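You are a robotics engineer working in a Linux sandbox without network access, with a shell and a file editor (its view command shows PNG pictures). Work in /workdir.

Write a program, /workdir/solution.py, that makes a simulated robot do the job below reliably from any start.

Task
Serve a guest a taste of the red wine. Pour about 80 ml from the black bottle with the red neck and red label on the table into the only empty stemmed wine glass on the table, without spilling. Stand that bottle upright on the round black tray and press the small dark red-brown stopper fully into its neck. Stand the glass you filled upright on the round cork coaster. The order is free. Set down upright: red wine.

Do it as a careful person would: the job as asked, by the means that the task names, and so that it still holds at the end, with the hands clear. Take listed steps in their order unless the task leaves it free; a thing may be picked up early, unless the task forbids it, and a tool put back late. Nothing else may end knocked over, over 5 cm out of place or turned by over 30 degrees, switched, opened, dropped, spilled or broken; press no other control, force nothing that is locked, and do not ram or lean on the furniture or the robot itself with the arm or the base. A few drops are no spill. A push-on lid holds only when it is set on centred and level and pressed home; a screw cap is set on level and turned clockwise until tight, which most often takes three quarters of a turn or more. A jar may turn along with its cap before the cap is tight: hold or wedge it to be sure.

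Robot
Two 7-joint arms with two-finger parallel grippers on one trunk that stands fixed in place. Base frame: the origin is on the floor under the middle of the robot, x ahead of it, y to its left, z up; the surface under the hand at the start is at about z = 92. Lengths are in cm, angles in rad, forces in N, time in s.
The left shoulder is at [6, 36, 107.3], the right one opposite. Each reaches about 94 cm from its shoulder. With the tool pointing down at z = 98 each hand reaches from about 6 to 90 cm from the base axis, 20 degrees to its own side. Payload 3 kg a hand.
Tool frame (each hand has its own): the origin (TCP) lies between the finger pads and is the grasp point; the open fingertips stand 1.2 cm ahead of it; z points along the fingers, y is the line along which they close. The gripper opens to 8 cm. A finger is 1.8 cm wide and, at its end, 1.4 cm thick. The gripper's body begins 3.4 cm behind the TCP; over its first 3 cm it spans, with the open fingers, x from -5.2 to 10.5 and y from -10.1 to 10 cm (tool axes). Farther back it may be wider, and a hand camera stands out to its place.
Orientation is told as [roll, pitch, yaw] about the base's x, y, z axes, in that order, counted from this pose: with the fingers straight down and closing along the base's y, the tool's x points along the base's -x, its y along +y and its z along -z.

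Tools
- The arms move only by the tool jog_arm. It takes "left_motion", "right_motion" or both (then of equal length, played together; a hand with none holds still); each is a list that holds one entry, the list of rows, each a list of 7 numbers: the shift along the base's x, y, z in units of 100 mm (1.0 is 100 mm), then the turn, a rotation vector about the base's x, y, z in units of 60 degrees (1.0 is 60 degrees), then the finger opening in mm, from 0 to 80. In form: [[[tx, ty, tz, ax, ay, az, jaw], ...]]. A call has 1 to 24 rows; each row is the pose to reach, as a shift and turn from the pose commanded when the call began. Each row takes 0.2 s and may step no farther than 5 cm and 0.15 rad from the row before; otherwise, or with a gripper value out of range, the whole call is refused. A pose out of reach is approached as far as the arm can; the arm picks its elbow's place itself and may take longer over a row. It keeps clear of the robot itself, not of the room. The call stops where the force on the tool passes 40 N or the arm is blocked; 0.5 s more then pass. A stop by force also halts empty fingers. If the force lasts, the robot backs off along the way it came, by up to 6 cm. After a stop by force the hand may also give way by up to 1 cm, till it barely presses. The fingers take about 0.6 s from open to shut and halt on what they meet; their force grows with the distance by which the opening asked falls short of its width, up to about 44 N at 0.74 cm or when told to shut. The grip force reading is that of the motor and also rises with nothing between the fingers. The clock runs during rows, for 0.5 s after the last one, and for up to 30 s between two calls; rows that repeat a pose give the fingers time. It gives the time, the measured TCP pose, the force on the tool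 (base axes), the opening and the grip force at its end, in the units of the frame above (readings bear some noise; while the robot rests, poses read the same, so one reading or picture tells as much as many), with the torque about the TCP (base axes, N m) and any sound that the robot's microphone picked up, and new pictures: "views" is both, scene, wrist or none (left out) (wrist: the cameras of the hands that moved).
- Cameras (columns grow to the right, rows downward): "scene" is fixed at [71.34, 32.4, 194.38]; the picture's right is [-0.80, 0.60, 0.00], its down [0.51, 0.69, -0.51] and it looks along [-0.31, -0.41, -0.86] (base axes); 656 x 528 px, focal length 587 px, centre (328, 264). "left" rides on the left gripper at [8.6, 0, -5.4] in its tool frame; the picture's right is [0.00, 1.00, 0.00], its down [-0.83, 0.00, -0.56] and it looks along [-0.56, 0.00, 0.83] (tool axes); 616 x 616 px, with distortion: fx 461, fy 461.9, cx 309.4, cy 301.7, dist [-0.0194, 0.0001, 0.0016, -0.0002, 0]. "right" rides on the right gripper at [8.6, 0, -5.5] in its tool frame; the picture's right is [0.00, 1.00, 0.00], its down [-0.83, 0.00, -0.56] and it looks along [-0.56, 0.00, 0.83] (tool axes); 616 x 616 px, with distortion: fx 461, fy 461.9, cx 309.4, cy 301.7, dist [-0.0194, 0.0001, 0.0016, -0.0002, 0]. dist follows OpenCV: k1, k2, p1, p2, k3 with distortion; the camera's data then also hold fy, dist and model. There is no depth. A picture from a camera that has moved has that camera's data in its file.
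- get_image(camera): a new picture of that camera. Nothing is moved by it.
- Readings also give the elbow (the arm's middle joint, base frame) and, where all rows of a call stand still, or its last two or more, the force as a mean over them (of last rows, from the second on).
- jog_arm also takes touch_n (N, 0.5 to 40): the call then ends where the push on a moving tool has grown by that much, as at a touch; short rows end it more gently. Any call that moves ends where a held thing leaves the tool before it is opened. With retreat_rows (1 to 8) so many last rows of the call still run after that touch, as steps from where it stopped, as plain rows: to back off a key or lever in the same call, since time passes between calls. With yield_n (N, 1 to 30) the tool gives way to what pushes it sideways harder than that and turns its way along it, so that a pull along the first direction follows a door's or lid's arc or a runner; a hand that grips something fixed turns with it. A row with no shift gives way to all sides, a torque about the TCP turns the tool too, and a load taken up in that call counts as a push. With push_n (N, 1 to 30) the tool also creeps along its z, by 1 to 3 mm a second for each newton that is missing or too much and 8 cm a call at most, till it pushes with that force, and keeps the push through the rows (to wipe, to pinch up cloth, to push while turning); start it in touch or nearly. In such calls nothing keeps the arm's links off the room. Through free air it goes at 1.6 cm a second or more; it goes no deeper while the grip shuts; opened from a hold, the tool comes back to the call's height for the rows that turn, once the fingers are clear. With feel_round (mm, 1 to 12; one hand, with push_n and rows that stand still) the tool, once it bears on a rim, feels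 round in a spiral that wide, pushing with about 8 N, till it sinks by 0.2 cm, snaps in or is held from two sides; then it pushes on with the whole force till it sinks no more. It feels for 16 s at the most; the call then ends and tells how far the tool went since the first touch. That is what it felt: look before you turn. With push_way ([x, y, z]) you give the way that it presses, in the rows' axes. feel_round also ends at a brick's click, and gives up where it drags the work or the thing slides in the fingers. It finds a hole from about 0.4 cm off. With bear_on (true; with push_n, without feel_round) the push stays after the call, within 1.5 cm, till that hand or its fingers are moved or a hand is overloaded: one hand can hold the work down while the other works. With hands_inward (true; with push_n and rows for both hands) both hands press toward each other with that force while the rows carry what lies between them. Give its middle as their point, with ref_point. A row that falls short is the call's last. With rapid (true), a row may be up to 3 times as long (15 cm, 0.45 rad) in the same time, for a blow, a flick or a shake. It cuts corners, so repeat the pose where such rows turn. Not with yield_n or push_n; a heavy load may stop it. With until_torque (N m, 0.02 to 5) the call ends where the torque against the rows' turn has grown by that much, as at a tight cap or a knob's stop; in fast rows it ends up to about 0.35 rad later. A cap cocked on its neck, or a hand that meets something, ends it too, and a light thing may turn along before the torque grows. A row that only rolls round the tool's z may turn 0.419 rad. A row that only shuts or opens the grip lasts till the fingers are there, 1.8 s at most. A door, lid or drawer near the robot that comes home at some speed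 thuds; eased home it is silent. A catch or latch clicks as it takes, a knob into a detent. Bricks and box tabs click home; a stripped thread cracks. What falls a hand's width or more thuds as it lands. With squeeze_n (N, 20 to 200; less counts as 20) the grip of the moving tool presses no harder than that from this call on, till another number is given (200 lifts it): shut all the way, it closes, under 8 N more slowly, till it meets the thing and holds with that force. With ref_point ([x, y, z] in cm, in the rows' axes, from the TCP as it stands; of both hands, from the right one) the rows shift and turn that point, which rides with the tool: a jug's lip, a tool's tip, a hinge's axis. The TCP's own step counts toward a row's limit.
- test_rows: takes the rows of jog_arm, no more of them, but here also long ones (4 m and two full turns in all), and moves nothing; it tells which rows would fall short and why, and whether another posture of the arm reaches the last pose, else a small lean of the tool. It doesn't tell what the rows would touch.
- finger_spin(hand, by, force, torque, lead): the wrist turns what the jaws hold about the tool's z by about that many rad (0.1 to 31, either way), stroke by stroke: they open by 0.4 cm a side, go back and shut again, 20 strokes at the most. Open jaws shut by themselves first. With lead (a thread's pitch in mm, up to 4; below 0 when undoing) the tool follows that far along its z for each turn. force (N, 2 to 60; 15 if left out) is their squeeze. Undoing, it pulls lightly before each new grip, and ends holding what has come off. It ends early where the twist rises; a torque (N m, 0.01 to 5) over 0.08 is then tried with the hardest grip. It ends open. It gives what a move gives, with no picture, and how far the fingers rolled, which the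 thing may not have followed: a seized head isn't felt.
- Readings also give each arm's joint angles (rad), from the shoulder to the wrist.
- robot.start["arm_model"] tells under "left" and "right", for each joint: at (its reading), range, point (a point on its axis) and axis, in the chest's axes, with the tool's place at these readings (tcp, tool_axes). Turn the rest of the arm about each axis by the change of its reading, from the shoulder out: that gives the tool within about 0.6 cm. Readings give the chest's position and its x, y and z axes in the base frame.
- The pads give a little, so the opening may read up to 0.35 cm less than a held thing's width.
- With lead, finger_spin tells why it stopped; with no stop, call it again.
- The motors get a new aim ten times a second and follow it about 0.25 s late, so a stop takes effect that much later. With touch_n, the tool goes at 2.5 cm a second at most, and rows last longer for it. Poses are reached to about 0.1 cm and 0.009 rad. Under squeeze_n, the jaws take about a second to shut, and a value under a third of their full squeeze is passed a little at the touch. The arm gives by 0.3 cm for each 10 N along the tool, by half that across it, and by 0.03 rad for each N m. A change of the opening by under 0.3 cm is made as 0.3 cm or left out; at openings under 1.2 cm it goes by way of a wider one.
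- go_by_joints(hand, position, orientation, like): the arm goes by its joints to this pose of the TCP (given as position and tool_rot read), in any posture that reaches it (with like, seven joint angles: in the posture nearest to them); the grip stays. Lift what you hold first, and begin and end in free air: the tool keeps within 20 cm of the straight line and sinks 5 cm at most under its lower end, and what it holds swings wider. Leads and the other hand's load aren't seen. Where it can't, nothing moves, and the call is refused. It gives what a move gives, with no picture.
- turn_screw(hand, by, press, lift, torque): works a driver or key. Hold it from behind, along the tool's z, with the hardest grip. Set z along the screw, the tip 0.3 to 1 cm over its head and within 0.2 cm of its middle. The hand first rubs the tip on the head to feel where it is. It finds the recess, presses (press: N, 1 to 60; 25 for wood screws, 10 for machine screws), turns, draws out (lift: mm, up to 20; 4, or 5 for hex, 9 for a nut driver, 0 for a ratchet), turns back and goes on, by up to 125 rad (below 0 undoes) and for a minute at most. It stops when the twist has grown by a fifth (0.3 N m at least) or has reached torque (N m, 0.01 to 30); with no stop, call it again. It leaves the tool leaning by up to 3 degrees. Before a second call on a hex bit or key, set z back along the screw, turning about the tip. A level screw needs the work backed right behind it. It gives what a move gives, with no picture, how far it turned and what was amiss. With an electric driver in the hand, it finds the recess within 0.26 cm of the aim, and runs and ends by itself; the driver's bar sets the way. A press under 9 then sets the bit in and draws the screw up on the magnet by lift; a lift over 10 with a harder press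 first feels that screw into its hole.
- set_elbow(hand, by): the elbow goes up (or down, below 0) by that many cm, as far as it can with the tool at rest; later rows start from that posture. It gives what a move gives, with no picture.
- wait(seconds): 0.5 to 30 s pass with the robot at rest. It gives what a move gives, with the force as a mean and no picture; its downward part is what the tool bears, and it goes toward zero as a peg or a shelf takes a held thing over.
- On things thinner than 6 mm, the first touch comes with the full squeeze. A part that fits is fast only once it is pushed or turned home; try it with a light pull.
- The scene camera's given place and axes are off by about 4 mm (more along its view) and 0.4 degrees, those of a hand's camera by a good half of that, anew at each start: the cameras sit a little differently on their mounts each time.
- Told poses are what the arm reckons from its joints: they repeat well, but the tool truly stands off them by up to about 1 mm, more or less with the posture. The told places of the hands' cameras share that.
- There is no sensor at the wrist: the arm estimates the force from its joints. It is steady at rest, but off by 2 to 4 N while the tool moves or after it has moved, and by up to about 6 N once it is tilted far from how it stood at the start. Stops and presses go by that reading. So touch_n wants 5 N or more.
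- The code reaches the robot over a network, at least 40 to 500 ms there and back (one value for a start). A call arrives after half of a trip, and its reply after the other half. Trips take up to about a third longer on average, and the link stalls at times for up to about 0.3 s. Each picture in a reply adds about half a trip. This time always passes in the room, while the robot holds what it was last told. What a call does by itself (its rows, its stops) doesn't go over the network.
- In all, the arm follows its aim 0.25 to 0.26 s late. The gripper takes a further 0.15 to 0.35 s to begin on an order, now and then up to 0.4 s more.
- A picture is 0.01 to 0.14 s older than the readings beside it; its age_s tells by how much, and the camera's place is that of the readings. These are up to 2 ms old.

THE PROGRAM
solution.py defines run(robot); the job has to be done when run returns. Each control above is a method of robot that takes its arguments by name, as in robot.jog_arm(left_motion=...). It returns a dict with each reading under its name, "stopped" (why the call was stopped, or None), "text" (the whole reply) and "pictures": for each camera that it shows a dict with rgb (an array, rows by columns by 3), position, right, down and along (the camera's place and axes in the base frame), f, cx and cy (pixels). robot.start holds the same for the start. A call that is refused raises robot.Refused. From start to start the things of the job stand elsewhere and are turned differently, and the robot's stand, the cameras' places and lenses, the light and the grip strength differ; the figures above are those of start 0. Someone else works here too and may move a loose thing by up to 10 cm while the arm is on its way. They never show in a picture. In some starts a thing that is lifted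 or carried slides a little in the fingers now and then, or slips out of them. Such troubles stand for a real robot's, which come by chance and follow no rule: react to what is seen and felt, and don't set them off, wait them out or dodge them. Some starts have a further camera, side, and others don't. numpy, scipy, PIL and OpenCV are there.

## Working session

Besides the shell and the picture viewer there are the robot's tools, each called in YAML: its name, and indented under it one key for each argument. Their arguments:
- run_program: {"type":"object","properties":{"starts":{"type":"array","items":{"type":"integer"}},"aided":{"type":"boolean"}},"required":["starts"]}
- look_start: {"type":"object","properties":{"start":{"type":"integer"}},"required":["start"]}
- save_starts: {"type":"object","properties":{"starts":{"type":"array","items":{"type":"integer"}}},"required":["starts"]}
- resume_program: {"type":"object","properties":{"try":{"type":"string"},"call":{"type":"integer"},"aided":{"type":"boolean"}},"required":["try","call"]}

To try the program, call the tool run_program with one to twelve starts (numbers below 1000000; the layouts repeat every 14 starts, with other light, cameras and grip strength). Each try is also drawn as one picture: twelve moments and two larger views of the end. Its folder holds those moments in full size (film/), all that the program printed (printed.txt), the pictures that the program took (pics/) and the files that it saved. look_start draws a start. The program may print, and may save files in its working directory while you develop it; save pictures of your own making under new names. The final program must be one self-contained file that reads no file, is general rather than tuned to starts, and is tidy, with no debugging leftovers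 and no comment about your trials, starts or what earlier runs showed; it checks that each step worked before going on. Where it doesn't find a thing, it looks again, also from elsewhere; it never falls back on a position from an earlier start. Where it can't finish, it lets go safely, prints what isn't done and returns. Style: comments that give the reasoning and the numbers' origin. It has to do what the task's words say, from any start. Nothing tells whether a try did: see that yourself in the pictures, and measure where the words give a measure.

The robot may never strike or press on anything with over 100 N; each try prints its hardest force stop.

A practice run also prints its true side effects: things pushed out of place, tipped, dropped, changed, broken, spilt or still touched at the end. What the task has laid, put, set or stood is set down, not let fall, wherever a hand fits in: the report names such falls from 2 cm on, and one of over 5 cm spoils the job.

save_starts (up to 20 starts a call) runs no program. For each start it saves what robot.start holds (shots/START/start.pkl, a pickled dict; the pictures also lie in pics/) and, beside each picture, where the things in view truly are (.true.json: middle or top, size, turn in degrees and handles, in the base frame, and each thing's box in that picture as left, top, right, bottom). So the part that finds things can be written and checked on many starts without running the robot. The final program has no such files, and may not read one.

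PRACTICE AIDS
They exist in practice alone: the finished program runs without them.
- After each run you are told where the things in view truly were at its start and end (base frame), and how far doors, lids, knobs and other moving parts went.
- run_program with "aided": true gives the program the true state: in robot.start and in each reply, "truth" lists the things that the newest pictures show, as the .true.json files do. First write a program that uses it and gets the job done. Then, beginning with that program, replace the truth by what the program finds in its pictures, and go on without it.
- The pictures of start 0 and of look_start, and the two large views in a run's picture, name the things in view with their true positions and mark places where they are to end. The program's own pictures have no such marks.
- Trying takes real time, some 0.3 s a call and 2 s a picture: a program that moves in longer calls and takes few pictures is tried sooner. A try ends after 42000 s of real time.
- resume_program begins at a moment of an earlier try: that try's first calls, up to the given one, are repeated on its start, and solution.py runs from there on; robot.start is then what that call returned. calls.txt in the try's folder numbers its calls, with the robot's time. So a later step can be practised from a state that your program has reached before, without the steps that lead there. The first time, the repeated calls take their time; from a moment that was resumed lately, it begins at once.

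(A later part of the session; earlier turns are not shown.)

```bash
cd /workdir/dev; cat build.sh; wc -l src/*; cat src/g_job.py
```

```text
#!/bin/bash
cd /workdir/dev
if [ -z "$1" ]; then
python3 - <<'PY'
import glob, re
t = ''.join(open(f).read() for f in sorted(glob.glob('src/*.py')))
t = t.replace("    def note(self, *a): pass\n\n", "")
t = re.sub(r"^ *(job|self)\.note\(.*\n", "", t, flags=re.M)
open('../solution.py', 'w').write(t)
PY
else cat src/*.py hooks.py "$@" > ../solution.py; fi
python3 -m py_compile ../solution.py
  120 src/a_head.py
  164 src/b_view.py
  188 src/c_find.py
  110 src/d_room.py
  266 src/e_arm.py
  195 src/f_pour.py
  668 src/g_job.py
 1711 total

# ---------------------------------------------------------------- the job

# How each thing is taken from above.
#   height: of the TCP; width: what the jaws then read; touch: the force that ends a set-down.
#   looks: places (back, up) from the grasp where the hand stops to look on its way in.
# The glass is taken just under its rim, where it is narrow enough for the 8 cm jaws,
# and only with 25 N. The camera is on top there, so that it looks down on the rim.
GRIPS = {
    "glass": dict(hands=("left", "right"), height=GLASS_H - 0.7, dips=(60, 75, 45, 35), roll=180,
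                  squeeze=25, width=7.35, touch=5, looks=[(0, 14), (0, 4.5)]),
    "bottle": dict(hands=("right", "left"), height=29.5, dips=(15,), roll=180,
                   squeeze=200, width=3.0, touch=10, looks=[(13, 9), (4, 0)]),
    "stopper": dict(hands=("left", "right"), height=STOPPER_H - 0.6, dips=(90, 100, 80, 110, 70), roll=0,
                    squeeze=200, width=3.1, touch=5, looks=[(0, 20), (0, 6.9)]),
}
SUPPORT = {"tray": TRAY_FLOOR, "coaster": COASTER_H}
TRANSIT = 46.0      # TCP height for long moves: they may sink 5 cm, and the hand still clears the bottle
CARRY = 4.5         # a carried foot passes over the tray's 2.4 cm rim, yet hasn't far to fall
MOVED_BY = 13.0     # others move a thing by 10 cm at most
# Where glass and bottle stand on the tray (ahead, left of its middle, as the pouring hand
# sees it). The floor has 12.6 cm radius, and the 20 cm wide palms need 14 cm between them.
ON_TRAY = {"glass": (1.0, 7.6), "bottle": (-1.0, -6.0)}
WITHIN_TRAY = 8.5   # so far from the middle, the bottle's foot is still wholly on the tray's floor
ON_COASTER = 1.0    # and the glass's foot wholly on the coaster
ROUNDS, SURVEYS = 12, 5     # the most that one step may take
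HOVER = 3.5         # the plug's tip over the mouth; from there the camera sees both
MOUTH = [[(33.3, 0.95)], [(32.85, 1.6), (33.15, 1.55), (33.35, 1.35)]]      # the black bore and the lip
FINGERTIP = 1.2     # ahead of the TCP
LYING_GRIP = 1.8    # TCP height at a fallen stopper; the tilted fingertips then clear the table by 3 mm


class Job:
    def __init__(self, robot):
        self.arms = Arms(robot)
        self.at = {}                        # each thing's foot
        self.floor = TABLE_Z
        self.room = None
        self.surveys, self.unsure = 0, True
        self.sought = dict(THINGS)          # how each thing looks by now
        self.handled = set()                # the things that a hand has held
        self.load = {}                      # hand: (thing, the height it is held at, the pose it was lifted from)
        self.grasp, self.failed = None, []  # the latest grasp planned, and those that came to nothing
        self.poured, self.dry, self.corked = 0.0, False, False

    @property
    def served(self):
        return self.poured > SERVING - SHORTFALL or self.dry

    def off(self, name, target):
        """How far a thing stands from the middle of the tray or coaster."""
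        return length(self.at[name][:2] - self.at[target][:2]) if name in self.at and target in self.at else np.inf

    # ------------------------------------------------------------ looking

    def survey(self):
        """Look at the whole table from above; each further survey looks from other places."""
        arms, z = self.arms, self.floor + TRANSIT
        aside = 6 * toward(130 * self.surveys) * (self.surveys > 0)
        views = {hand: [] for hand in HANDS}
        if self.surveys == 0:
            views = {hand: [arms.view(hand, arms.robot.start["pictures"][hand])] for hand in HANDS}
        else:
            self.park("right")
        self.surveys += 1
        for hand, x, y, heading, dip in (("left", 46, 24, 0, 70), ("right", 46, -22, 0, 70), ("right", 66, -26, 0, 54),
                                         ("left", 66, 24, 0, 54), ("left", 62, 0, -20, 54)):
            self.go(hand, [np.array([x + aside[0], y + aside[1], z + 2, heading, dip, 180])])
            views[hand].append(arms.look(hand, settle=False))
            if (hand, x) == ("right", 66):
                self.park("right")
        for hand in HANDS:
            arms.mounts[hand].calibrate(views[hand])
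        views = views["left"] + views["right"]
        for name in self.sought:
            if not self.seek(name, views):
                raise Trouble(f"the {name} wasn't found")
            if name == "tray" and self.room is None:
                # Triangulation is good to 0.5 cm, so only a clear difference overrules the told height.
                seen = refine(views, THINGS[name]["parts"], self.at[name], 2.5, free_height=True)[0]
                if abs(seen[2] - self.floor) > 1.0:
                    self.floor, self.at[name] = seen[2], seen
        self.room = Room(views, self.at, self.floor, {hand: arms.chains[hand].shoulder for hand in HANDS})
        self.unsure = False

    def seek(self, name, views):
        """Find a thing anywhere; once a hand has held it, near its last place."""
        if self.locate(name, views, anywhere=name not in self.handled):
            return True
        if name not in self.at:
            return False
        # The survey's views may miss what was set down near the robot.
        own = self.overlook(self.free_for(name), name)
        return self.locate(name, [own]) or name == "stopper" and self.rest_of_stopper([own, *views], 40)

    def ground(self, xy):
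        """The height of what a thing standing at this place stands on."""
        for name, radius in (("tray", 12.6), ("coaster", 5.0)):
            if name in self.at and length(xy - self.at[name][:2]) < radius:
                return self.floor + SUPPORT[name]
        return self.floor

    def locate(self, name, views, anywhere=False):
        """Find a thing in these views, near its last place or anywhere, and note where it is."""
        thing, box, floor, taken = self.sought[name], AREA, self.floor, []
        if not anywhere:
            x, y, floor = self.at[name]
            box = (x - MOVED_BY, x + MOVED_BY, y - MOVED_BY, y + MOVED_BY)
            taken = [self.at["bottle"]] if name == "glass" else []
        foot, score = find(views, thing, floor, box, taken)
        if name not in SUPPORT and self.ground(foot[:2]) != floor:
            foot = refine(views, thing["parts"], at_height(foot[:2], self.ground(foot[:2])))[0]
        found = score >= (thing.get("least_in_survey", thing["least"]) if anywhere else thing["least"])
        self.note(name, foot, score, found)
        if found:
            self.at[name] = foot
        return found

    def rest_of_stopper(self, views, reach):
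        """Find the stopper however it lies, and note where. Returns its tilt and heading, or None."""
        score, foot, *rest = find_rest(views, self.ground, self.at, reach)
        self.note("rest", np.append(foot, rest), score, score > 0.33)
        if score < 0.33:                    # a true fit gives 0.6 or more, and 0.4 if it leans on something
            return None
        self.at["stopper"] = foot
        return rest

    def note(self, *a): pass

    def park(self, hand):
        """Swing an idle arm out to its own side."""
        chain = self.arms.chains[hand]
        heading = 62.0 * chain.side
        pose = np.array([*(chain.shoulder[:2] + 40 * toward(heading)), self.floor + TRANSIT, heading, 60, 180])
        if length(pose[:3] - self.arms.tool(hand)[0]) > 2:
            self.arms.travel(hand, [pose])

    def go(self, hand, way):
        """Travel to the start of a way; if the other arm bars the move, it is parked first."""
        try:
            self.arms.travel(hand, way)
        except NoWay:
            if other_hand(hand) in self.load:
                raise
            self.rise(other_hand(hand))
            self.park(other_hand(hand))
            self.arms.travel(hand, way)

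    def free_for(self, name):
        """The hand that looks best at a thing's place; the other one is taken out of its way."""
        hand = "left" if self.at[name][1] > -12 else "right"
        self.park(other_hand(hand))
        return hand

    def overlook(self, hand, name):
        """A slanting view of a thing's place, in which a bowl doesn't hide what it stands on."""
        chain, xy = self.arms.chains[hand], self.at[name][:2]
        # The hand stays on its own side, so that the other one can work there meanwhile.
        # What is too far for fingers that point down is seen from farther back, with lifted ones.
        for dip, offset, distance in product((90, 70), (-45, -25, -65, 0, 25, -90, 50), (20, 28)):
            heading, back = chain.outward(xy) + offset * chain.side, distance + 0.6 * (90 - dip)
            pose = np.array([*(xy - back * toward(heading)), self.floor + TRANSIT + 4, heading, dip, 0])
            if length(pose[:3] - self.arms.tool(hand)[0]) < 1.5:
                return self.arms.look(hand, settle=False)
            if chain.entry([pose]):
                self.go(hand, [pose])
                return self.arms.look(hand)
        raise Trouble(f"the {hand} camera can't be brought over the {name}")

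    def confirm(self, hand, target, *names):
        """Look at the tray or coaster and at what should stand on it."""
        view = self.overlook(hand, target)
        for name in (target, *names):
            if not self.locate(name, [view]):
                raise Trouble(f"the {name} isn't to be seen where it was")

    # ------------------------------------------------------------ taking and setting down

    def posture(self, hand, name, pose):
        """Joint angles for a pose, unless it is out of reach or the forearm would meet the glass or bottle."""
        chain = self.arms.chains[hand]
        joints = chain.posture([pose])
        if joints is None or self.room.gaps(hand, name, *chain.balls(joints))[len(HAND_BALLS):].min() < 0.5:
            return None
        return joints

    def stances(self, hand, name, foot):
        """The poses within reach that hold a thing with its foot there, each with its cost."""
        grip, chain, found = GRIPS[name], self.arms.chains[hand], []
        # The fingers point outward from the shoulder, turned by an offset. The wrist has
        # most freedom with level fingers turned by 40 degrees, and with steep ones by 15.
        offsets = np.arange(-90.0, 91, 15) if name == "stopper" else np.arange(-60.0, 61, 15)
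        easiest = (40 if name == "bottle" else 15) * chain.side
        for dip in grip["dips"]:
            poses = np.array([[*(foot + grip["height"] * UP), chain.outward(foot[:2]) + offset, dip, grip["roll"]]
                              for offset in offsets])
            costs = self.room.crowding(hand, name, poses) + ((offsets - easiest) / 40) ** 2 + abs(dip - grip["dips"][0]) / 30
            for failed in self.failed:
                costs += 3 * (length(poses - failed) < 8)
            for cost, pose in zip(costs, poses):
                joints = self.posture(hand, name, pose) if cost < 40 else None
                if joints is not None:
                    found.append((cost + 5 * (joints[5] < BENT_WRIST) + 3 * abs(joints[2]), pose))
        return found

    def approach(self, name, pose):
        """The way in to a grasp: a pose at transit height, then those for looking."""
        way = [pose + [*(-back * toward(pose[3])), up, 0, 0, 0] for back, up in GRIPS[name]["looks"]]
        return [pose_at(at_height(way[0][:2], self.floor + TRANSIT), pose)] + way

    def plan(self, name, goal):
        """A hand and the poses by which it takes a thing and brings it over the goal."""
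        over, plans = at_height(goal[:2], max(goal[2], self.floor + CARRY)), []
        for hand in GRIPS[name]["hands"]:
            grasps, ends = self.stances(hand, name, self.at[name]), self.stances(hand, name, over)
            pairs = [(cost + more, grasp, end) for cost, grasp in grasps for more, end in ends if grasp[4] == end[4]]
            for cost, grasp, end in sorted(pairs, key=lambda pair: pair[0])[:40]:
                way = [self.approach(name, grasp)[0], grasp, end]
                if self.arms.chains[hand].entry(way):
                    plans.append((cost, hand, way))
                    break
            if plans and plans[0][0] < 8:       # roomy enough: the second hand needn't be asked
                break
        if not plans:
            raise Trouble(f"no hand can bring the {name} to its place")
        return min(plans, key=lambda plan: plan[0])[1:]

    def take(self, name, goal):
        """Grasp a thing, looking again and again on the way in.

        Returns the hand that holds it and the pose that would hold it over the goal.
        """
        arms, grip = self.arms, GRIPS[name]
        for _ in range(4):
            hand, way = self.plan(name, goal)
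            if name == "bottle":
                self.overlook(other_hand(hand), "tray")     # a held bottle hides the tray from its own camera
            else:
                self.park(other_hand(hand))
            self.grasp = way[1]
            self.go(hand, way)
            if self.home_in(hand, name, way[1]):
                arms.grip(hand, grip["squeeze"], grip["width"])
                self.load[hand] = name, grip["height"], arms.pose[hand].copy()
                self.handled.add(name)
                if self.sought[name] is THINGS["glass"]:
                    self.sought[name] = MOVED_GLASS
                return hand, way[-1]
            self.rise(hand)
        raise Trouble(f"the {name} keeps moving")

    def home_in(self, hand, name, grasp):
        """Bring the open jaws round a thing; False if it has moved so far that a new plan is due."""
        def grasp_now():
            return np.append(self.at[name] + GRIPS[name]["height"] * UP, grasp[3:])

        last = len(GRIPS[name]["looks"])
        for stage in [*range(last), last, last, last]:
            before = self.at[name]
            pose = self.approach(name, grasp_now())[stage]
            if length(pose[:3] - self.arms.pose[hand][:3]) > 0.1:
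                self.arms.follow(hand, [pose])
            view = self.arms.look(hand)
            # From high up, a slanted hand's camera looks past what is straight below.
            if stage < last and view.shows(circle(before + GRIPS[name]["height"] * UP, 3.0)).mean() < 0.7:
                continue
            if not self.locate(name, [view]):
                raise Trouble(f"the {name} isn't to be seen under the hand")
            if length(self.at[name][:2] - grasp[:2]) > 2.5:
< truncated lines 290-414 >
...           over = pose_at(at_height(origin[:2], max(self.floor + CARRY + height, arms.pose[hand][2])), origin)
            arms.shift(hand, (over[2] - arms.pose[hand][2]) * UP)
            self.carry(hand, over)
        low = self.ground(origin[:2]) + height + 2.5
        if arms.pose[hand][2] > low + 3:
            arms.follow(hand, [pose_at(at_height(origin[:2], low), origin)])
        self.put(hand)

    def let_go(self):
        """After a trouble: free both hands and bring them up."""
        arms = self.arms
        for hand in HANDS[::-1]:
            try:
                if hand in self.load and arms.held[hand] is not None:
                    self.put_back(hand)
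            except Trouble as trouble:
                print(f"While letting go, {trouble}.")
                # It isn't dropped from a height: it is sunk till it rests on whatever is there.
                if arms.held[hand] is not None:
                    self.sink(hand)
            self.leave(hand)

    # ------------------------------------------------------------ a fallen stopper

    def plan_site(self, hand, dip):
        """The way down to a roomy spot where the hand, at that dip, can set the stopper."""
        chain, spots = self.arms.chains[hand], []
        for offset in (15, 45, 75, 105, -75):
            poses = np.array([[*xy, self.floor + RESTS[0], chain.outward(xy) + offset * chain.side, dip, 180]
                              for xy in self.room.sites()]).reshape(-1, 6)
            # So low, the arm reaches with its wrist, 20 cm behind the TCP, from 30 to 64 cm off the shoulder.
            wrists = length(poses[:, :2] - 20 * np.cos(np.radians(dip)) * toward(poses[:, 3]) - chain.shoulder[:2])
            poses = poses[(wrists > 30) & (wrists < 64)]
            if len(poses):
                # Straight ahead of the robot, either hand can take it up again.
                costs = self.room.crowding(hand, "stopper", poses) + np.abs(poses[:, 1]) / 10 + abs(offset - 30) / 25
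                spots += [(cost, pose) for cost, pose in zip(costs, poses) if cost < 14]
        for _, pose in sorted(spots, key=lambda spot: spot[0])[::4]:        # neighbours would fail alike
            way = [pose + [0, 0, TRANSIT - RESTS[0], 0, 0, 0], pose + [0, 0, 2, 0, 0, 0]]
            if self.posture(hand, "stopper", pose) is not None and chain.entry(way):
                return way
        return None

    def plan_tipping(self, tilt, heading):
        """A hand, its way down to take the lying stopper, and its way on to a site.

        Near the table the hand can swing from a dip of 112 to one of 31 degrees, which rights
        a stopper whose head points to the camera's side. Any lesser swing, or a grasp from
        end to end, at least moves it to where there is room for the whole one.
        """
        # Beside the tray's rim the fingers fit in only if they close along it and keep 5 mm
        # farther from it; for a stopper that leans on it they have to stay higher, too.
        outward, beyond = bearing(self.at["stopper"] - self.at["tray"]), self.off("stopper", "tray") - RIM[0][1]
        middle, levels = self.at["stopper"][:2], [self.at["stopper"][2] + LYING_GRIP]
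        if abs(beyond) < 3:
            middle, levels = middle + 0.5 * np.sign(beyond) * toward(outward), levels + [self.floor + 3.1, self.floor + 3.8]
        plans, turns = [], (0, 90, 180, 270, outward - heading, outward - heading + 180)
        for hand, turned, dip, level in product(HANDS, turns, (112, 100, 90, 75), levels):
            # From end to end, its middle lies 8 mm from that of its head.
            shift = 0.8 * abs(np.sin(np.radians(turned)) * np.sin(np.radians(tilt))) * toward(heading)
            grasp = np.array([*(middle - shift), level, heading + turned, dip, 180])
            along = np.cos(np.radians(turned)) if tilt < 180 else 1
            swing = tilt * np.sign(along) * (abs(along) > 0.97)
            last = np.clip(dip - swing, 31, 112)
            cost = self.room.crowding(hand, "stopper", grasp[None])[0]
            if cost < TOUCHING and self.posture(hand, "stopper", grasp) is not None:
                cost += (tilt - abs(dip - last)) / 3 + abs(dip - 90) / 20 + 5 * (turned % 90 != 0) + 50 * (level - levels[0])
                cost += sum(30 * (length(grasp[:3] - failed[:3]) < 2 and toward(grasp[3]) @ toward(failed[3]) > 0.9)
                            for failed in self.failed)
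                plans.append((cost, hand, grasp, last))
        for (_, hand, grasp, last), lean in product(sorted(plans, key=lambda plan: plan[0]), (0, -25, 25)):
            # High up the arm reaches less far, unless the hand leans outward.
            way = [grasp + [0, 0, up, 0, 0, 0] for up in (TRANSIT - LYING_GRIP, 12, 5, 0)]
            way[0][4] += lean
            onward = self.arms.chains[hand].entry(way) and self.plan_site(hand, last)
            if onward:
                return hand, way, onward
        raise Trouble("no hand can get at the fallen stopper")

    def tip_up(self, tilt, heading):
        """Turn the lying stopper toward upright, unless a close look belies its pose. Returns how it then lies."""
        arms = self.arms
        planned, (hand, way, onward) = self.at["stopper"], self.plan_tipping(tilt, heading)
        self.park(other_hand(hand))
        self.grasp = way[-1]
        self.go(hand, way)
        arms.follow(hand, way[1:2])
        rest = self.rest_of_stopper([arms.look(hand)], MOVED_BY)
        off, turned = (self.at["stopper"] - planned)[:2], (rest[1] - heading + 180) % 360 - 180 if rest else 0
        if not rest or rest[0] != tilt or length(off) > 2.5 or abs(turned) > 20:
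            self.rise(hand)
            return rest or self.spot_stopper()
        self.close_in(hand, "stopper", np.add(way[2:], [*off, 0, turned, 0, 0]))
        arms.grip(hand, 200, 3.5, play=0.65)    # 3.1 cm across, 4.0 from corner to corner
        self.load[hand] = "stopper", RESTS[0], arms.pose[hand].copy()
        arms.follow(hand, way[2::-1])
        self.go(hand, onward)
        arms.follow(hand, onward[1:])
        arms.shift(hand, -2.2 * UP, pace=0.45, touch_n=5)       # any lower, the slanted palm would meet the table
        self.grasp = None
        self.leave(hand)
        return self.spot_stopper()

    def spot_stopper(self):
        """How the stopper lies; where something hides it from one hand's camera, the other one looks."""
        hand = self.free_for("stopper")
        rest = self.rest_of_stopper([self.overlook(hand, "stopper")], 25)
        if rest is None:
            self.park(hand)
            rest = self.rest_of_stopper([self.overlook(other_hand(hand), "stopper")], 40)
        return rest

    def stand_stopper(self):
        """See that the stopper stands on its plug, with room for a hand. From 19 degrees of lean on, it rights itself."""
        rest = self.spot_stopper()
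        if self.off("stopper", "tray") < 13:        # it has fallen on the tray, between bottle and glass
            away = self.at["tray"][:2] - self.at["stopper"][:2]
            self.bring("glass", "coaster", np.zeros(2), ON_COASTER)
            self.bring("bottle", "tray", 7 * toward(bearing(away)), 1.2)
        for _ in range(8):
            # What looks upright on the tray may lean on its rim, so it is taken off it in any case.
            if rest is None or rest[0] == 0 and self.off("stopper", "tray") > RIM[-1][1] + 2:
                return
            rest = self.tip_up(*rest)
        raise Trouble("the stopper doesn't stay upright")

    # ------------------------------------------------------------ the steps

    def serve(self):
        """Bring glass and bottle to the tray, and pour."""
        if self.served:
            return
        pour = Pour(self)
        # The tall bottle would bar the glass's way; it goes first only if it crowds the glass.
        crowded = length(self.at["bottle"] - self.at["glass"]) < 17
        for name in ("bottle", "glass") if crowded else ("glass", "bottle"):
            ahead, left = ON_TRAY[name]
            self.bring(name, "tray", ahead * toward(pour.heading) + left * toward(pour.heading + 90), 1.2)
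        pour.run()

    def plug_miss(self, view, depth):
        """How far the bore lies from the tip of the plug, which hangs that far under the TCP.

        Both are found in one picture, so the camera's own errors drop out.
        """
        tip, free = view.tool[0] - depth * UP, view.free
        head = tip + rings([(1.6, 1.7), (STOPPER_H, 1.7)])
        view.free = free * (1 - view.cover(head))
        tip = refine([view], [PLUG], tip, 0.3)[0]
        view.free = free * (1 - view.cover(np.vstack([head, circle(tip, 1.0)])))
        self.at["bottle"] = refine([view], MOUTH, self.at["bottle"], 0.5)[0]
        self.note("plug", np.append(tip - view.tool[0], self.at["bottle"][:2] - tip[:2]), 0, True)
        return self.at["bottle"][:2] - tip[:2]

    def insert(self, hand):
        """Push the held stopper into the neck. The bore forgives 1 mm, and the bottle is
        too light to feel round on, so after a miss the plug is lifted and aimed anew."""
        arms, height = self.arms, GRIPS["stopper"]["height"]
        lip, depth, snaps = self.at["bottle"][2] + BOTTLE_H, height, arms.snaps
        for attempt in range(12):
            view = arms.look(hand)
            if not self.locate("bottle", [view]):
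                raise Trouble("the bottle's mouth isn't to be seen")
            off = at_height(self.at["bottle"][:2] - view.tool[0][:2], 0.0)
            if length(off) > 0.8:
                arms.shift(hand, off)
                continue
            # Should the pictures mislead, later attempts are spread round their aim.
            xy = view.tool[0][:2] + self.plug_miss(view, depth) + 0.13 * toward(137.0 * attempt) * (attempt > 3)
            if not arms.follow(hand, [pose_at(at_height(xy, lip + height + 1.3), arms.pose[hand])], pace=1.0, touch_n=6):
                arms.follow(hand, [pose_at(at_height(xy, lip + depth + 0.5), arms.pose[hand])], pace=0.4, touch_n=6)
                arms.settle(hand, xy)
            # The fit takes up to 25 N, read with some 3 N of error. The pads hold little more, so
            # the full push is kept for a plug that has begun: on the lip it would slide out of them.
            for force, rows in ((20, 8), (30, 14), (30, 14)):
                level = arms.push(hand, force, rows)
                sunk = height + self.sag(hand) - (level - lip)
                self.note("pushed", np.array([force, level - lip, sunk]), arms.snaps - snaps, True)
                # A plug that is 1 cm in stands by itself.
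                if arms.snaps > snaps or force == 30 and sunk > 1.0 and level - lip < depth - 1.0:
                    return
                if sunk < 0.4:
                    break
            depth = level - lip                     # it stood on the lip, however it has slid
            arms.shift(hand, HOVER * UP, pace=1.0)
        raise Trouble("the stopper doesn't go into the neck")

    def press_home(self, hand):
        """Press on the stopper's top with shut fingers, and check its seat by their height."""
        arms = self.arms
        top = self.at["bottle"] + (BOTTLE_H + STOPPER_H - PLUG_H + FINGERTIP) * UP
        over = at_height(top[:2], max(top[2] + 2, arms.pose[hand][2]))
        arms.follow(hand, [pose_at(over, arms.pose[hand]), pose_at(top + 2 * UP, arms.pose[hand])])
        arms.jaw[hand] = 0
        arms.stand(hand, 3)
        proud = arms.push(hand, 30, 18) - top[2]
        self.note("proud", np.array([proud]), 0, True)
        arms.shift(hand, 2 * UP)
        arms.release(hand)
        if abs(proud) > 0.3:
            raise Trouble(f"the stopper's top is {proud:.1f} cm off its seat")

    def stopper(self):
        """Set the stopper into the neck of the bottle on the tray and press it home."""
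        if self.corked:
            return
        arms, hand = self.arms, "left"
        self.bring("bottle", "tray", np.zeros(2), WITHIN_TRAY)
        if "stopper" in self.at:
            self.stand_stopper()
            hand, end = self.take("stopper", self.at["bottle"] + (BOTTLE_H + HOVER) * UP)
            self.lift(hand, self.floor + CARRY)
            arms.shift(hand, (end[2] - arms.pose[hand][2]) * UP)
            self.carry(hand, end)
            self.insert(hand)
            arms.release(hand)
            del self.load[hand], self.sought["stopper"], self.at["stopper"]
            self.sought["bottle"] = STOPPERED_BOTTLE
        else:
            self.confirm(hand, "tray", "bottle")
        self.press_home(hand)
        self.corked = True
        self.rise(hand)

    def deliver(self):
        """Take the glass to the coaster, give the bottle the middle of the tray, and see that both stay."""
        for _ in range(3):
            self.bring("glass", "coaster", np.zeros(2), ON_COASTER)
            self.bring("bottle", "tray", np.zeros(2), 2.0)
            self.confirm(self.free_for("coaster"), "coaster", "glass")
            if self.off("glass", "coaster") < ON_COASTER:
                return
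        raise Trouble("the glass doesn't stay on the coaster")

    def persist(self, step):
        """Try a step till it is done; each round goes on from what is done already. Returns whether it is."""
        last_survey = self.surveys + SURVEYS
        for _ in range(ROUNDS):
            try:
                if self.unsure:
                    self.survey()
                step()
                return True
            except Trouble as trouble:
                print(f"Trouble: {trouble}.")
                # A slip only calls for a new grasp; after any other trouble the table is looked at afresh.
                self.unsure = not isinstance(trouble, Slipped)
                if self.unsure and self.grasp is not None:
                    self.failed.append(self.grasp)
            self.let_go()
            if self.surveys >= last_survey:
                break
        return False

    def undone(self):
        checks = {f"pouring {SERVING:.0f} ml (the glass holds {self.poured:.0f} ml)": abs(self.poured - SERVING) < 2 * SHORTFALL,
                  "standing the bottle on the tray": self.off("bottle", "tray") < WITHIN_TRAY,
                  "pressing the stopper in": self.corked,
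                  "standing the glass on the coaster": self.off("glass", "coaster") < ON_COASTER}
        return [step for step, done in checks.items() if not done]


def run(robot):
    job = Job(robot)
    try:
        if job.persist(job.serve):
            if not job.persist(job.stopper):
                job.sought.pop("stopper", None)         # the guest gets the glass all the same
            job.persist(job.deliver)
    except Trouble as trouble:
        print(f"Stopping, because {trouble}.")
    for step in job.undone():
        print(f"Not done: {step}.")
    if not job.undone():
        print(f"Served {job.poured:.0f} ml.")
```

```bash
cd /workdir/dev; sed -n 100,148p ../runs/029_start47/log.txt | cut -c1-260; cat ../runs/029_start47/printed.txt | head -30; tail -30 ../runs/029_start47/calls.txt | cut -c1-200 | head -5
```

```text
 229.7 swing2 l ok [ 32.32  24.88 142.     0.    90.    97.59] q[ 0.4 -0.6 -0.   1.7 -0.   2.  -1.3] like[ 0.4 -0.6 -0.   1.7 -0.   2.  -1.3]
   v037 coaster [29.78  4.93 92.  ] score 0.487  err [-0.02 -0.07  0.  ] 0.0
   v037 glass [29.94  4.64 92.6 ] score 0.067  err [ 0.04 -0.06  0.  ] 0.0
 234.3 swing2 l ok [ 46.78  31.77 142.     0.    90.    71.09] q[ 0.2 -0.2 -0.1  1.4 -0.   2.  -1.1] like[ 0.2 -0.3 -0.1  1.4 -0.   2.  -1.1]
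 239.8 swing2 r ok [ 40.1    4.05 138.    12.5   15.   180.  ] q[ 1.  -0.5  0.   2.2 -1.3  0.8 -1.7] like[ 1.  -0.5  0.   2.2 -1.3  0.8 -1.7]
   v039 bottle [52.71  7.03 92.4 ] score 0.182  err [0.01 0.03 0.  ] 0.0
 243.2 jog_ r [ 40.04   4.09 130.88] q[ 0.9 -0.5  0.1  2.3 -1.4  0.7 -1.5] F[ 0. -3.  2.] w8.0    
   v040 bottle [52.74  7.01 92.4 ] score 0.199  err [0.04 0.01 0.  ] 0.0
 247.3 jog_ r [ 48.91   6.23 121.85] q[ 0.8 -0.2  0.   2.2 -1.7  0.6 -1.2] F[-1. -3.  0.] w8.0    
   v041 bottle [52.73  6.96 92.4 ] score 0.168  err [ 0.03 -0.04  0.  ] 0.0
 251.9 jog_ r [ 52.68   6.93 121.9 ] q[ 0.8 -0.1  0.   2.1 -1.8  0.6 -1.2] F[ 1. -3.  1.] w8.0 {'touch_n': 7}   
 253.8 jog_ r [ 52.66   6.95 121.91] q[ 0.8 -0.1  0.   2.1 -1.8  0.6 -1.2] F[ 0. -2.  1.] w2.94 {'squeeze_n': 200}   
 255.3 jog_ r [ 52.73   6.98 124.01] q[ 0.8 -0.1  0.   2.1 -1.7  0.6 -1.2] F[  1.  -3. -12.] w2.94    
   v042 sag [0.04] score 0.644 
   v043 sag [0.04] score 0.642 
 257.2 jog_ r [ 52.71   6.98 124.02] q[ 0.8 -0.1  0.   2.1 -1.7  0.6 -1.2] F[  0.  -3. -12.] w2.94    
   v044 tray [53.3  12.96 92.  ] score 0.357  err [-0.   -0.04  0.  ] 0.0
 260.6 jog_ r [ 59.64   9.89 124.03] q[ 0.8  0.1 -0.   1.9 -1.7  0.6 -1.3] F[ -1.  -2. -11.] w2.94    
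   v045 tray [53.35 12.94 92.  ] score 0.356  err [ 0.05 -0.06  0.  ] 0.0
 264.9 jog_ r [ 59.56   9.9  121.97] q[ 0.8  0.1 -0.   1.9 -1.7  0.6 -1.2] F[  0.  -2. -10.] w2.94 {'touch_n': 10} stopped in row 10 (right hand): the force on the tool changed by as much as was asked; the commanded pose now lies on the row's line, as far alon
 267.9 jog_ r [ 59.61   9.88 122.01] q[ 0.8  0.1 -0.   1.9 -1.7  0.6 -1.2] F[ 1. -2. -1.] w8.0    
 269.4 jog_ r [ 52.68   8.64 121.92] q[ 0.8 -0.1  0.   2.1 -1.7  0.6 -1.2] F[ 2. -3. -1.] w8.0    
 271.3 jog_ r [ 52.68   8.53 138.02] q[ 0.8 -0.1  0.   1.9 -1.3  0.6 -1.7] F[-1. -1. -2.] w8.0    
   v046 tray [53.34 12.95 92.  ] score 0.322  err [ 0.04 -0.05  0.  ] 0.0
   v046 bottle [59.91 10.3  92.4 ] score 0.145  err [ 0.21 -0.    0.  ] 0.0
 278.2 swing2 r ok [ 24.78 -71.33 138.   -62.    60.   180.  ] q[-1.  -0.7 -0.1  2.1 -0.1  1.2 -3.1] like[-1.  -0.7 -0.   2.1 -0.   1.2 -3.1]
 280.7 swing2 l ok [ 43.97  17.06 138.4    0.    90.    25.04] q[ 0.4 -0.3  0.   1.6  0.   1.9  0. ] like[ 0.5 -0.3  0.   1.6  0.   1.9  0. ]
 285.0 jog_ l [ 43.94  17.09 106.21] q[ 0.4 -0.4  0.   2.5  0.   1.   0. ] F[ 0.  1. -0.] w8.0    
   v047 rest [ 43.16  17.85  92.4   67.   120.  ] score 0.708  true [43.7 17.1 91.4 67. ]
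 293.1 jog_ l [43.8  17.28 94.22] q[ 0.4 -0.2  0.   2.6  0.   0.7  0. ] F[ 1. -0.  1.] w5.5 {'touch_n': 7}   
 295.0 jog_ l [43.81 17.28 94.24] q[ 0.4 -0.2  0.   2.6  0.   0.7  0. ] F[ 1. -0.  1.] w3.39 {'squeeze_n': 200}   
 300.3 jog_ l [ 43.96  17.06 138.36] q[ 0.4 -0.3  0.   1.6  0.   1.9  0. ] F[ 1. -0. -0.] w3.23    
 305.9 swing2 l ok [ 40.    30.   138.     0.    90.   174.99] q[ 0.2 -0.5 -0.   1.8 -0.   1.9 -2.9] like[ 0.2 -0.5  0.   1.8  0.   1.9 -2.9]
 310.8 jog_ l [40.1  29.97 96.54] q[ 0.2 -0.5 -0.1  2.8 -0.   0.8 -2.9] F[ 1. -0. -0.] w3.23    
 313.1 jog_ l [39.98 30.02 94.32] q[ 0.2 -0.4 -0.1  2.9 -0.   0.7 -2.8] F[1. 1. 0.] w3.23 {'touch_n': 5}   
 315.0 jog_ l [39.98 30.02 94.32] q[ 0.2 -0.4 -0.1  2.9 -0.   0.7 -2.8] F[1. 1. 1.] w7.98    
 318.7 jog_ l [ 39.97  30.   138.  ] q[ 0.2 -0.5 -0.   1.8 -0.   1.9 -2.9] F[1. 1. 0.] w7.98    
 321.6 swing2 l ok [ 28.53  46.38 142.     0.    90.    54.99] q[-0.4 -0.7 -0.   1.8 -0.   2.1 -1.4] like[-0.4 -0.7 -0.   1.8 -0.   2.1 -1.4]
   v048 rest [ 41.85  29.89  92.    90.   350.  ] score 0.762  true [43.7 17.1 91.4 67. ]
 328.1 swing2 l ok [ 41.85  29.89 138.   170.    80.   360.  ] q[ 0.2 -0.3 -0.   1.6 -0.   2.1 -3.1] like[ 0.2 -0.3 -0.   1.6 -0.   2.1 -3.1]
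 332.2 jog_ l [ 41.86  29.9  105.8 ] q[ 0.2 -0.4 -0.   2.5 -0.   1.2 -3.1] F[0. 2. 1.] w7.98    
   v049 rest [ 41.64  29.95  92.    90.   350.  ] score 0.736  true [40.8 30.1 91.7 90. ]
 340.1 jog_ l [41.66 29.99 93.76] q[ 0.2 -0.2 -0.   2.7 -0.   0.9 -3.1] F[ 1. -0.  1.] w5.47 {'touch_n': 7}   
 341.8 jog_ l [41.66 29.99 93.77] q[ 0.2 -0.2 -0.   2.7 -0.   0.9 -3.1] F[ 1. -0.  1.] w3.07 {'squeeze_n': 200}   
 347.1 jog_ l [ 41.81  29.88 138.05] q[ 0.2 -0.3 -0.   1.6 -0.   2.1 -3.1] F[1. 1. 0.] w3.07    
 350.3 swing2 l ok [ 28.   -10.   138.    10.55  31.   180.  ] q[ 1.3 -0.2  0.2  1.7 -1.   1.6 -1.6] like[ 1.3 -0.2  0.2  1.7 -1.   1.6 -1.5]
 352.4 jog_ l [ 28.03 -10.01 129.15] q[ 1.2 -0.2  0.2  2.  -1.   1.5 -1.4] F[ 0.  0. -3.] w3.07    
STEP let_go 352.4 wall 20:14:49
 353.5 jog_ r [ 24.82 -71.31 138.  ] q[-1.  -0.7 -0.1  2.1 -0.1  1.2 -3.1] F[ 1. -1.  0.] w8.0    
Trouble: test.
Trouble: the left arm didn't get there: it fell short.
While letting go, the left hand lost its hold.
Trouble: the stopper wasn't found.
Trouble: the stopper wasn't found.
Trouble: the stopper wasn't found.
Trouble: the stopper wasn't found.
Trouble: the stopper wasn't found.
Not done: pouring 80 ml (the glass holds 0 ml).
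Not done: pressing the stopper in.
279 542.0 s go_by_joints
280 543.2 s wait
281 543.3 s get_image
282 545.5 s jog_arm
283 546.6 s wait
```

```bash
cd /workdir/dev; sed -n 240,372p src/g_job.py
```

```text
            self.grasp = way[1]
            self.go(hand, way)
            if self.home_in(hand, name, way[1]):
                arms.grip(hand, grip["squeeze"], grip["width"])
                self.load[hand] = name, grip["height"], arms.pose[hand].copy()
                self.handled.add(name)
                if self.sought[name] is THINGS["glass"]:
                    self.sought[name] = MOVED_GLASS
                return hand, way[-1]
            self.rise(hand)
        raise Trouble(f"the {name} keeps moving")

    def home_in(self, hand, name, grasp):
        """Bring the open jaws round a thing; False if it has moved so far that a new plan is due."""
        def grasp_now():
            return np.append(self.at[name] + GRIPS[name]["height"] * UP, grasp[3:])

        last = len(GRIPS[name]["looks"])
        for stage in [*range(last), last, last, last]:
            before = self.at[name]
            pose = self.approach(name, grasp_now())[stage]
            if length(pose[:3] - self.arms.pose[hand][:3]) > 0.1:
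                self.arms.follow(hand, [pose])
            view = self.arms.look(hand)
            # From high up, a slanted hand's camera looks past what is straight below.
            if stage < last and view.shows(circle(before + GRIPS[name]["height"] * UP, 3.0)).mean() < 0.7:
                continue
            if not self.locate(name, [view]):
                raise Trouble(f"the {name} isn't to be seen under the hand")
            if length(self.at[name][:2] - grasp[:2]) > 2.5:
                return False
            if stage == last and length(self.at[name] - before) < 0.2:
                break
        self.close_in(hand, name, [self.approach(name, grasp_now())[last], grasp_now()])
        return True

    def close_in(self, hand, name, way):
        """The last, slow part of the way to a grasp."""
        self.arms.jaw[hand] = STOPPER_JAW if name == "stopper" else 80
        if self.arms.follow(hand, way, pace=1.0, touch_n=7):
            raise Trouble(f"the hand met something on its way round the {name}")

    def rise(self, hand):
        """Take an empty hand up to transit height; level fingers first draw back from what is between them."""
        arms, pose = self.arms, self.arms.pose[hand]
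        if pose[2] > self.floor + TRANSIT - 1:
            return
        if pose[4] < 30:
            pose = pose - [*(7 * toward(pose[3])), 0, 0, 0, 0]
            arms.follow(hand, [pose])
        # Far out, the arm only gets that high by coming in as well, once it is over the bottle's
        # top or as high as it gets there.
        inward, top = -toward(arms.chains[hand].outward(pose[:2])), self.floor + TRANSIT
        knees = [pose_at(at_height(pose[:2], z), pose) for z in np.arange(top - 8, pose[2], -2)] + [pose]
        tops = [pose_at(at_height(pose[:2] + by * inward, top), pose) for by in range(0, 24, 4)]
        arms.follow(hand, [arms.first_in_reach(hand, knees, 0.7), arms.first_in_reach(hand, tops, 0.9)], pace=4.5)

    def sag(self, hand):
        """How far the load has sunk in the fingers since it was grasped, by the hand's own camera."""
        name = self.load[hand][0]
        view, height = self.arms.look(hand, settle=False), GRIPS[name]["height"]
        # The bottle's neck is so near the camera that its edges are sought in a coarser picture.
        factor, play = (2, 0.3) if name == "bottle" else (1, 0.15)
        sags = np.arange(-1.5, BULK[name][-1][1] - height + FINGERTIP, 0.07)
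        aside = at_height(grid((-play, play + 0.01, -play, play + 0.01), 0.15).reshape(-1, 1, 2), 0.0)
        fit = edge_fit([view.shrunk(factor)], self.sought[name]["parts"], view.tool[0] - height * UP,
                       (aside - sags[:, None] * UP).reshape(-1, 3))
        sag = sags[fit.argmax() % len(sags)]
        self.note("sag", np.array([sag]), fit.max(), True)
        return sag

    def lift(self, hand, to):
        """Lift the load till its foot is at that height, and see that it has come along."""
        name, height, origin = self.load[hand]
        self.arms.shift(hand, (to + height - self.arms.pose[hand][2]) * UP, pace=1.0)
        sag = max(self.sag(hand), 0)
        self.load[hand] = name, height + sag, origin
        if sag > 1.2:
            raise Slipped(f"the {name} slid {sag:.1f} cm through the fingers")

    def carry(self, hand, end, short=0.0):
        """Take the load to a pose, or to that far short of it, round whatever stands in the way."""
        name, height, _ = self.load[hand]
        way = self.room.route(hand, name, self.arms.pose[hand], end, height)
        way = way[length(way[:, :2] - end[:2]) >= short]
        if len(way):
            self.arms.follow(hand, way, pace=2.5, spin=4.0)

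    def sink(self, hand):
        """Lower the load till it touches. Returns how high its foot then is; None if it met nothing."""
        arms, (name, height, origin) = self.arms, self.load[hand]
        lowest = self.floor - 1.0 + origin[2] - self.ground(origin[:2])     # 1 cm too low, had nothing slid
        proud = np.inf
        # The force estimate may jump as the arm sets off, so an early touch has to come twice.
        for _ in range(3):
            if not arms.shift(hand, (lowest - arms.pose[hand][2]) * UP, pace=0.45, touch_n=GRIPS[name]["touch"]):
                return None
            before, proud = proud, arms.pose[hand][2] - height - self.ground(arms.pose[hand][:2])
            if proud < 0.5 or before - proud < 0.2:
                break
        return proud

    def put(self, hand):
        """Sink the load till it stands, let go and withdraw."""
        name, proud = self.load[hand][0], self.sink(hand)
        if proud is None:
            raise Trouble(f"the {name} met nothing to stand on")
        if proud > 1.8:                     # the tray's rim stands 2 cm over its floor
            raise Trouble(f"something is in the way under the {name}")
        self.grasp = None
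        self.leave(hand)

    def leave(self, hand):
        """Open the hand and take it up; its load, if any, will be sought where it left the fingers."""
        if hand in self.load:
            xy = self.arms.pose[hand][:2]
            self.at[self.load.pop(hand)[0]] = at_height(xy, self.ground(xy))
        self.arms.release(hand)
        self.rise(hand)

    def bring(self, name, target, offset, tolerance):
        """See to it that the glass or bottle stands on the target, at that offset from its middle."""
        arms = self.arms

        def goal():
            return self.at[target] + at_height(offset, SUPPORT[target])

        for _ in range(4):
            if length(self.at[name] - goal()) < tolerance:
                return
            hand, end = self.take(name, goal())
            watcher = other_hand(hand) if name == "bottle" else hand
            # Within the tray there is no rim to get over.
```

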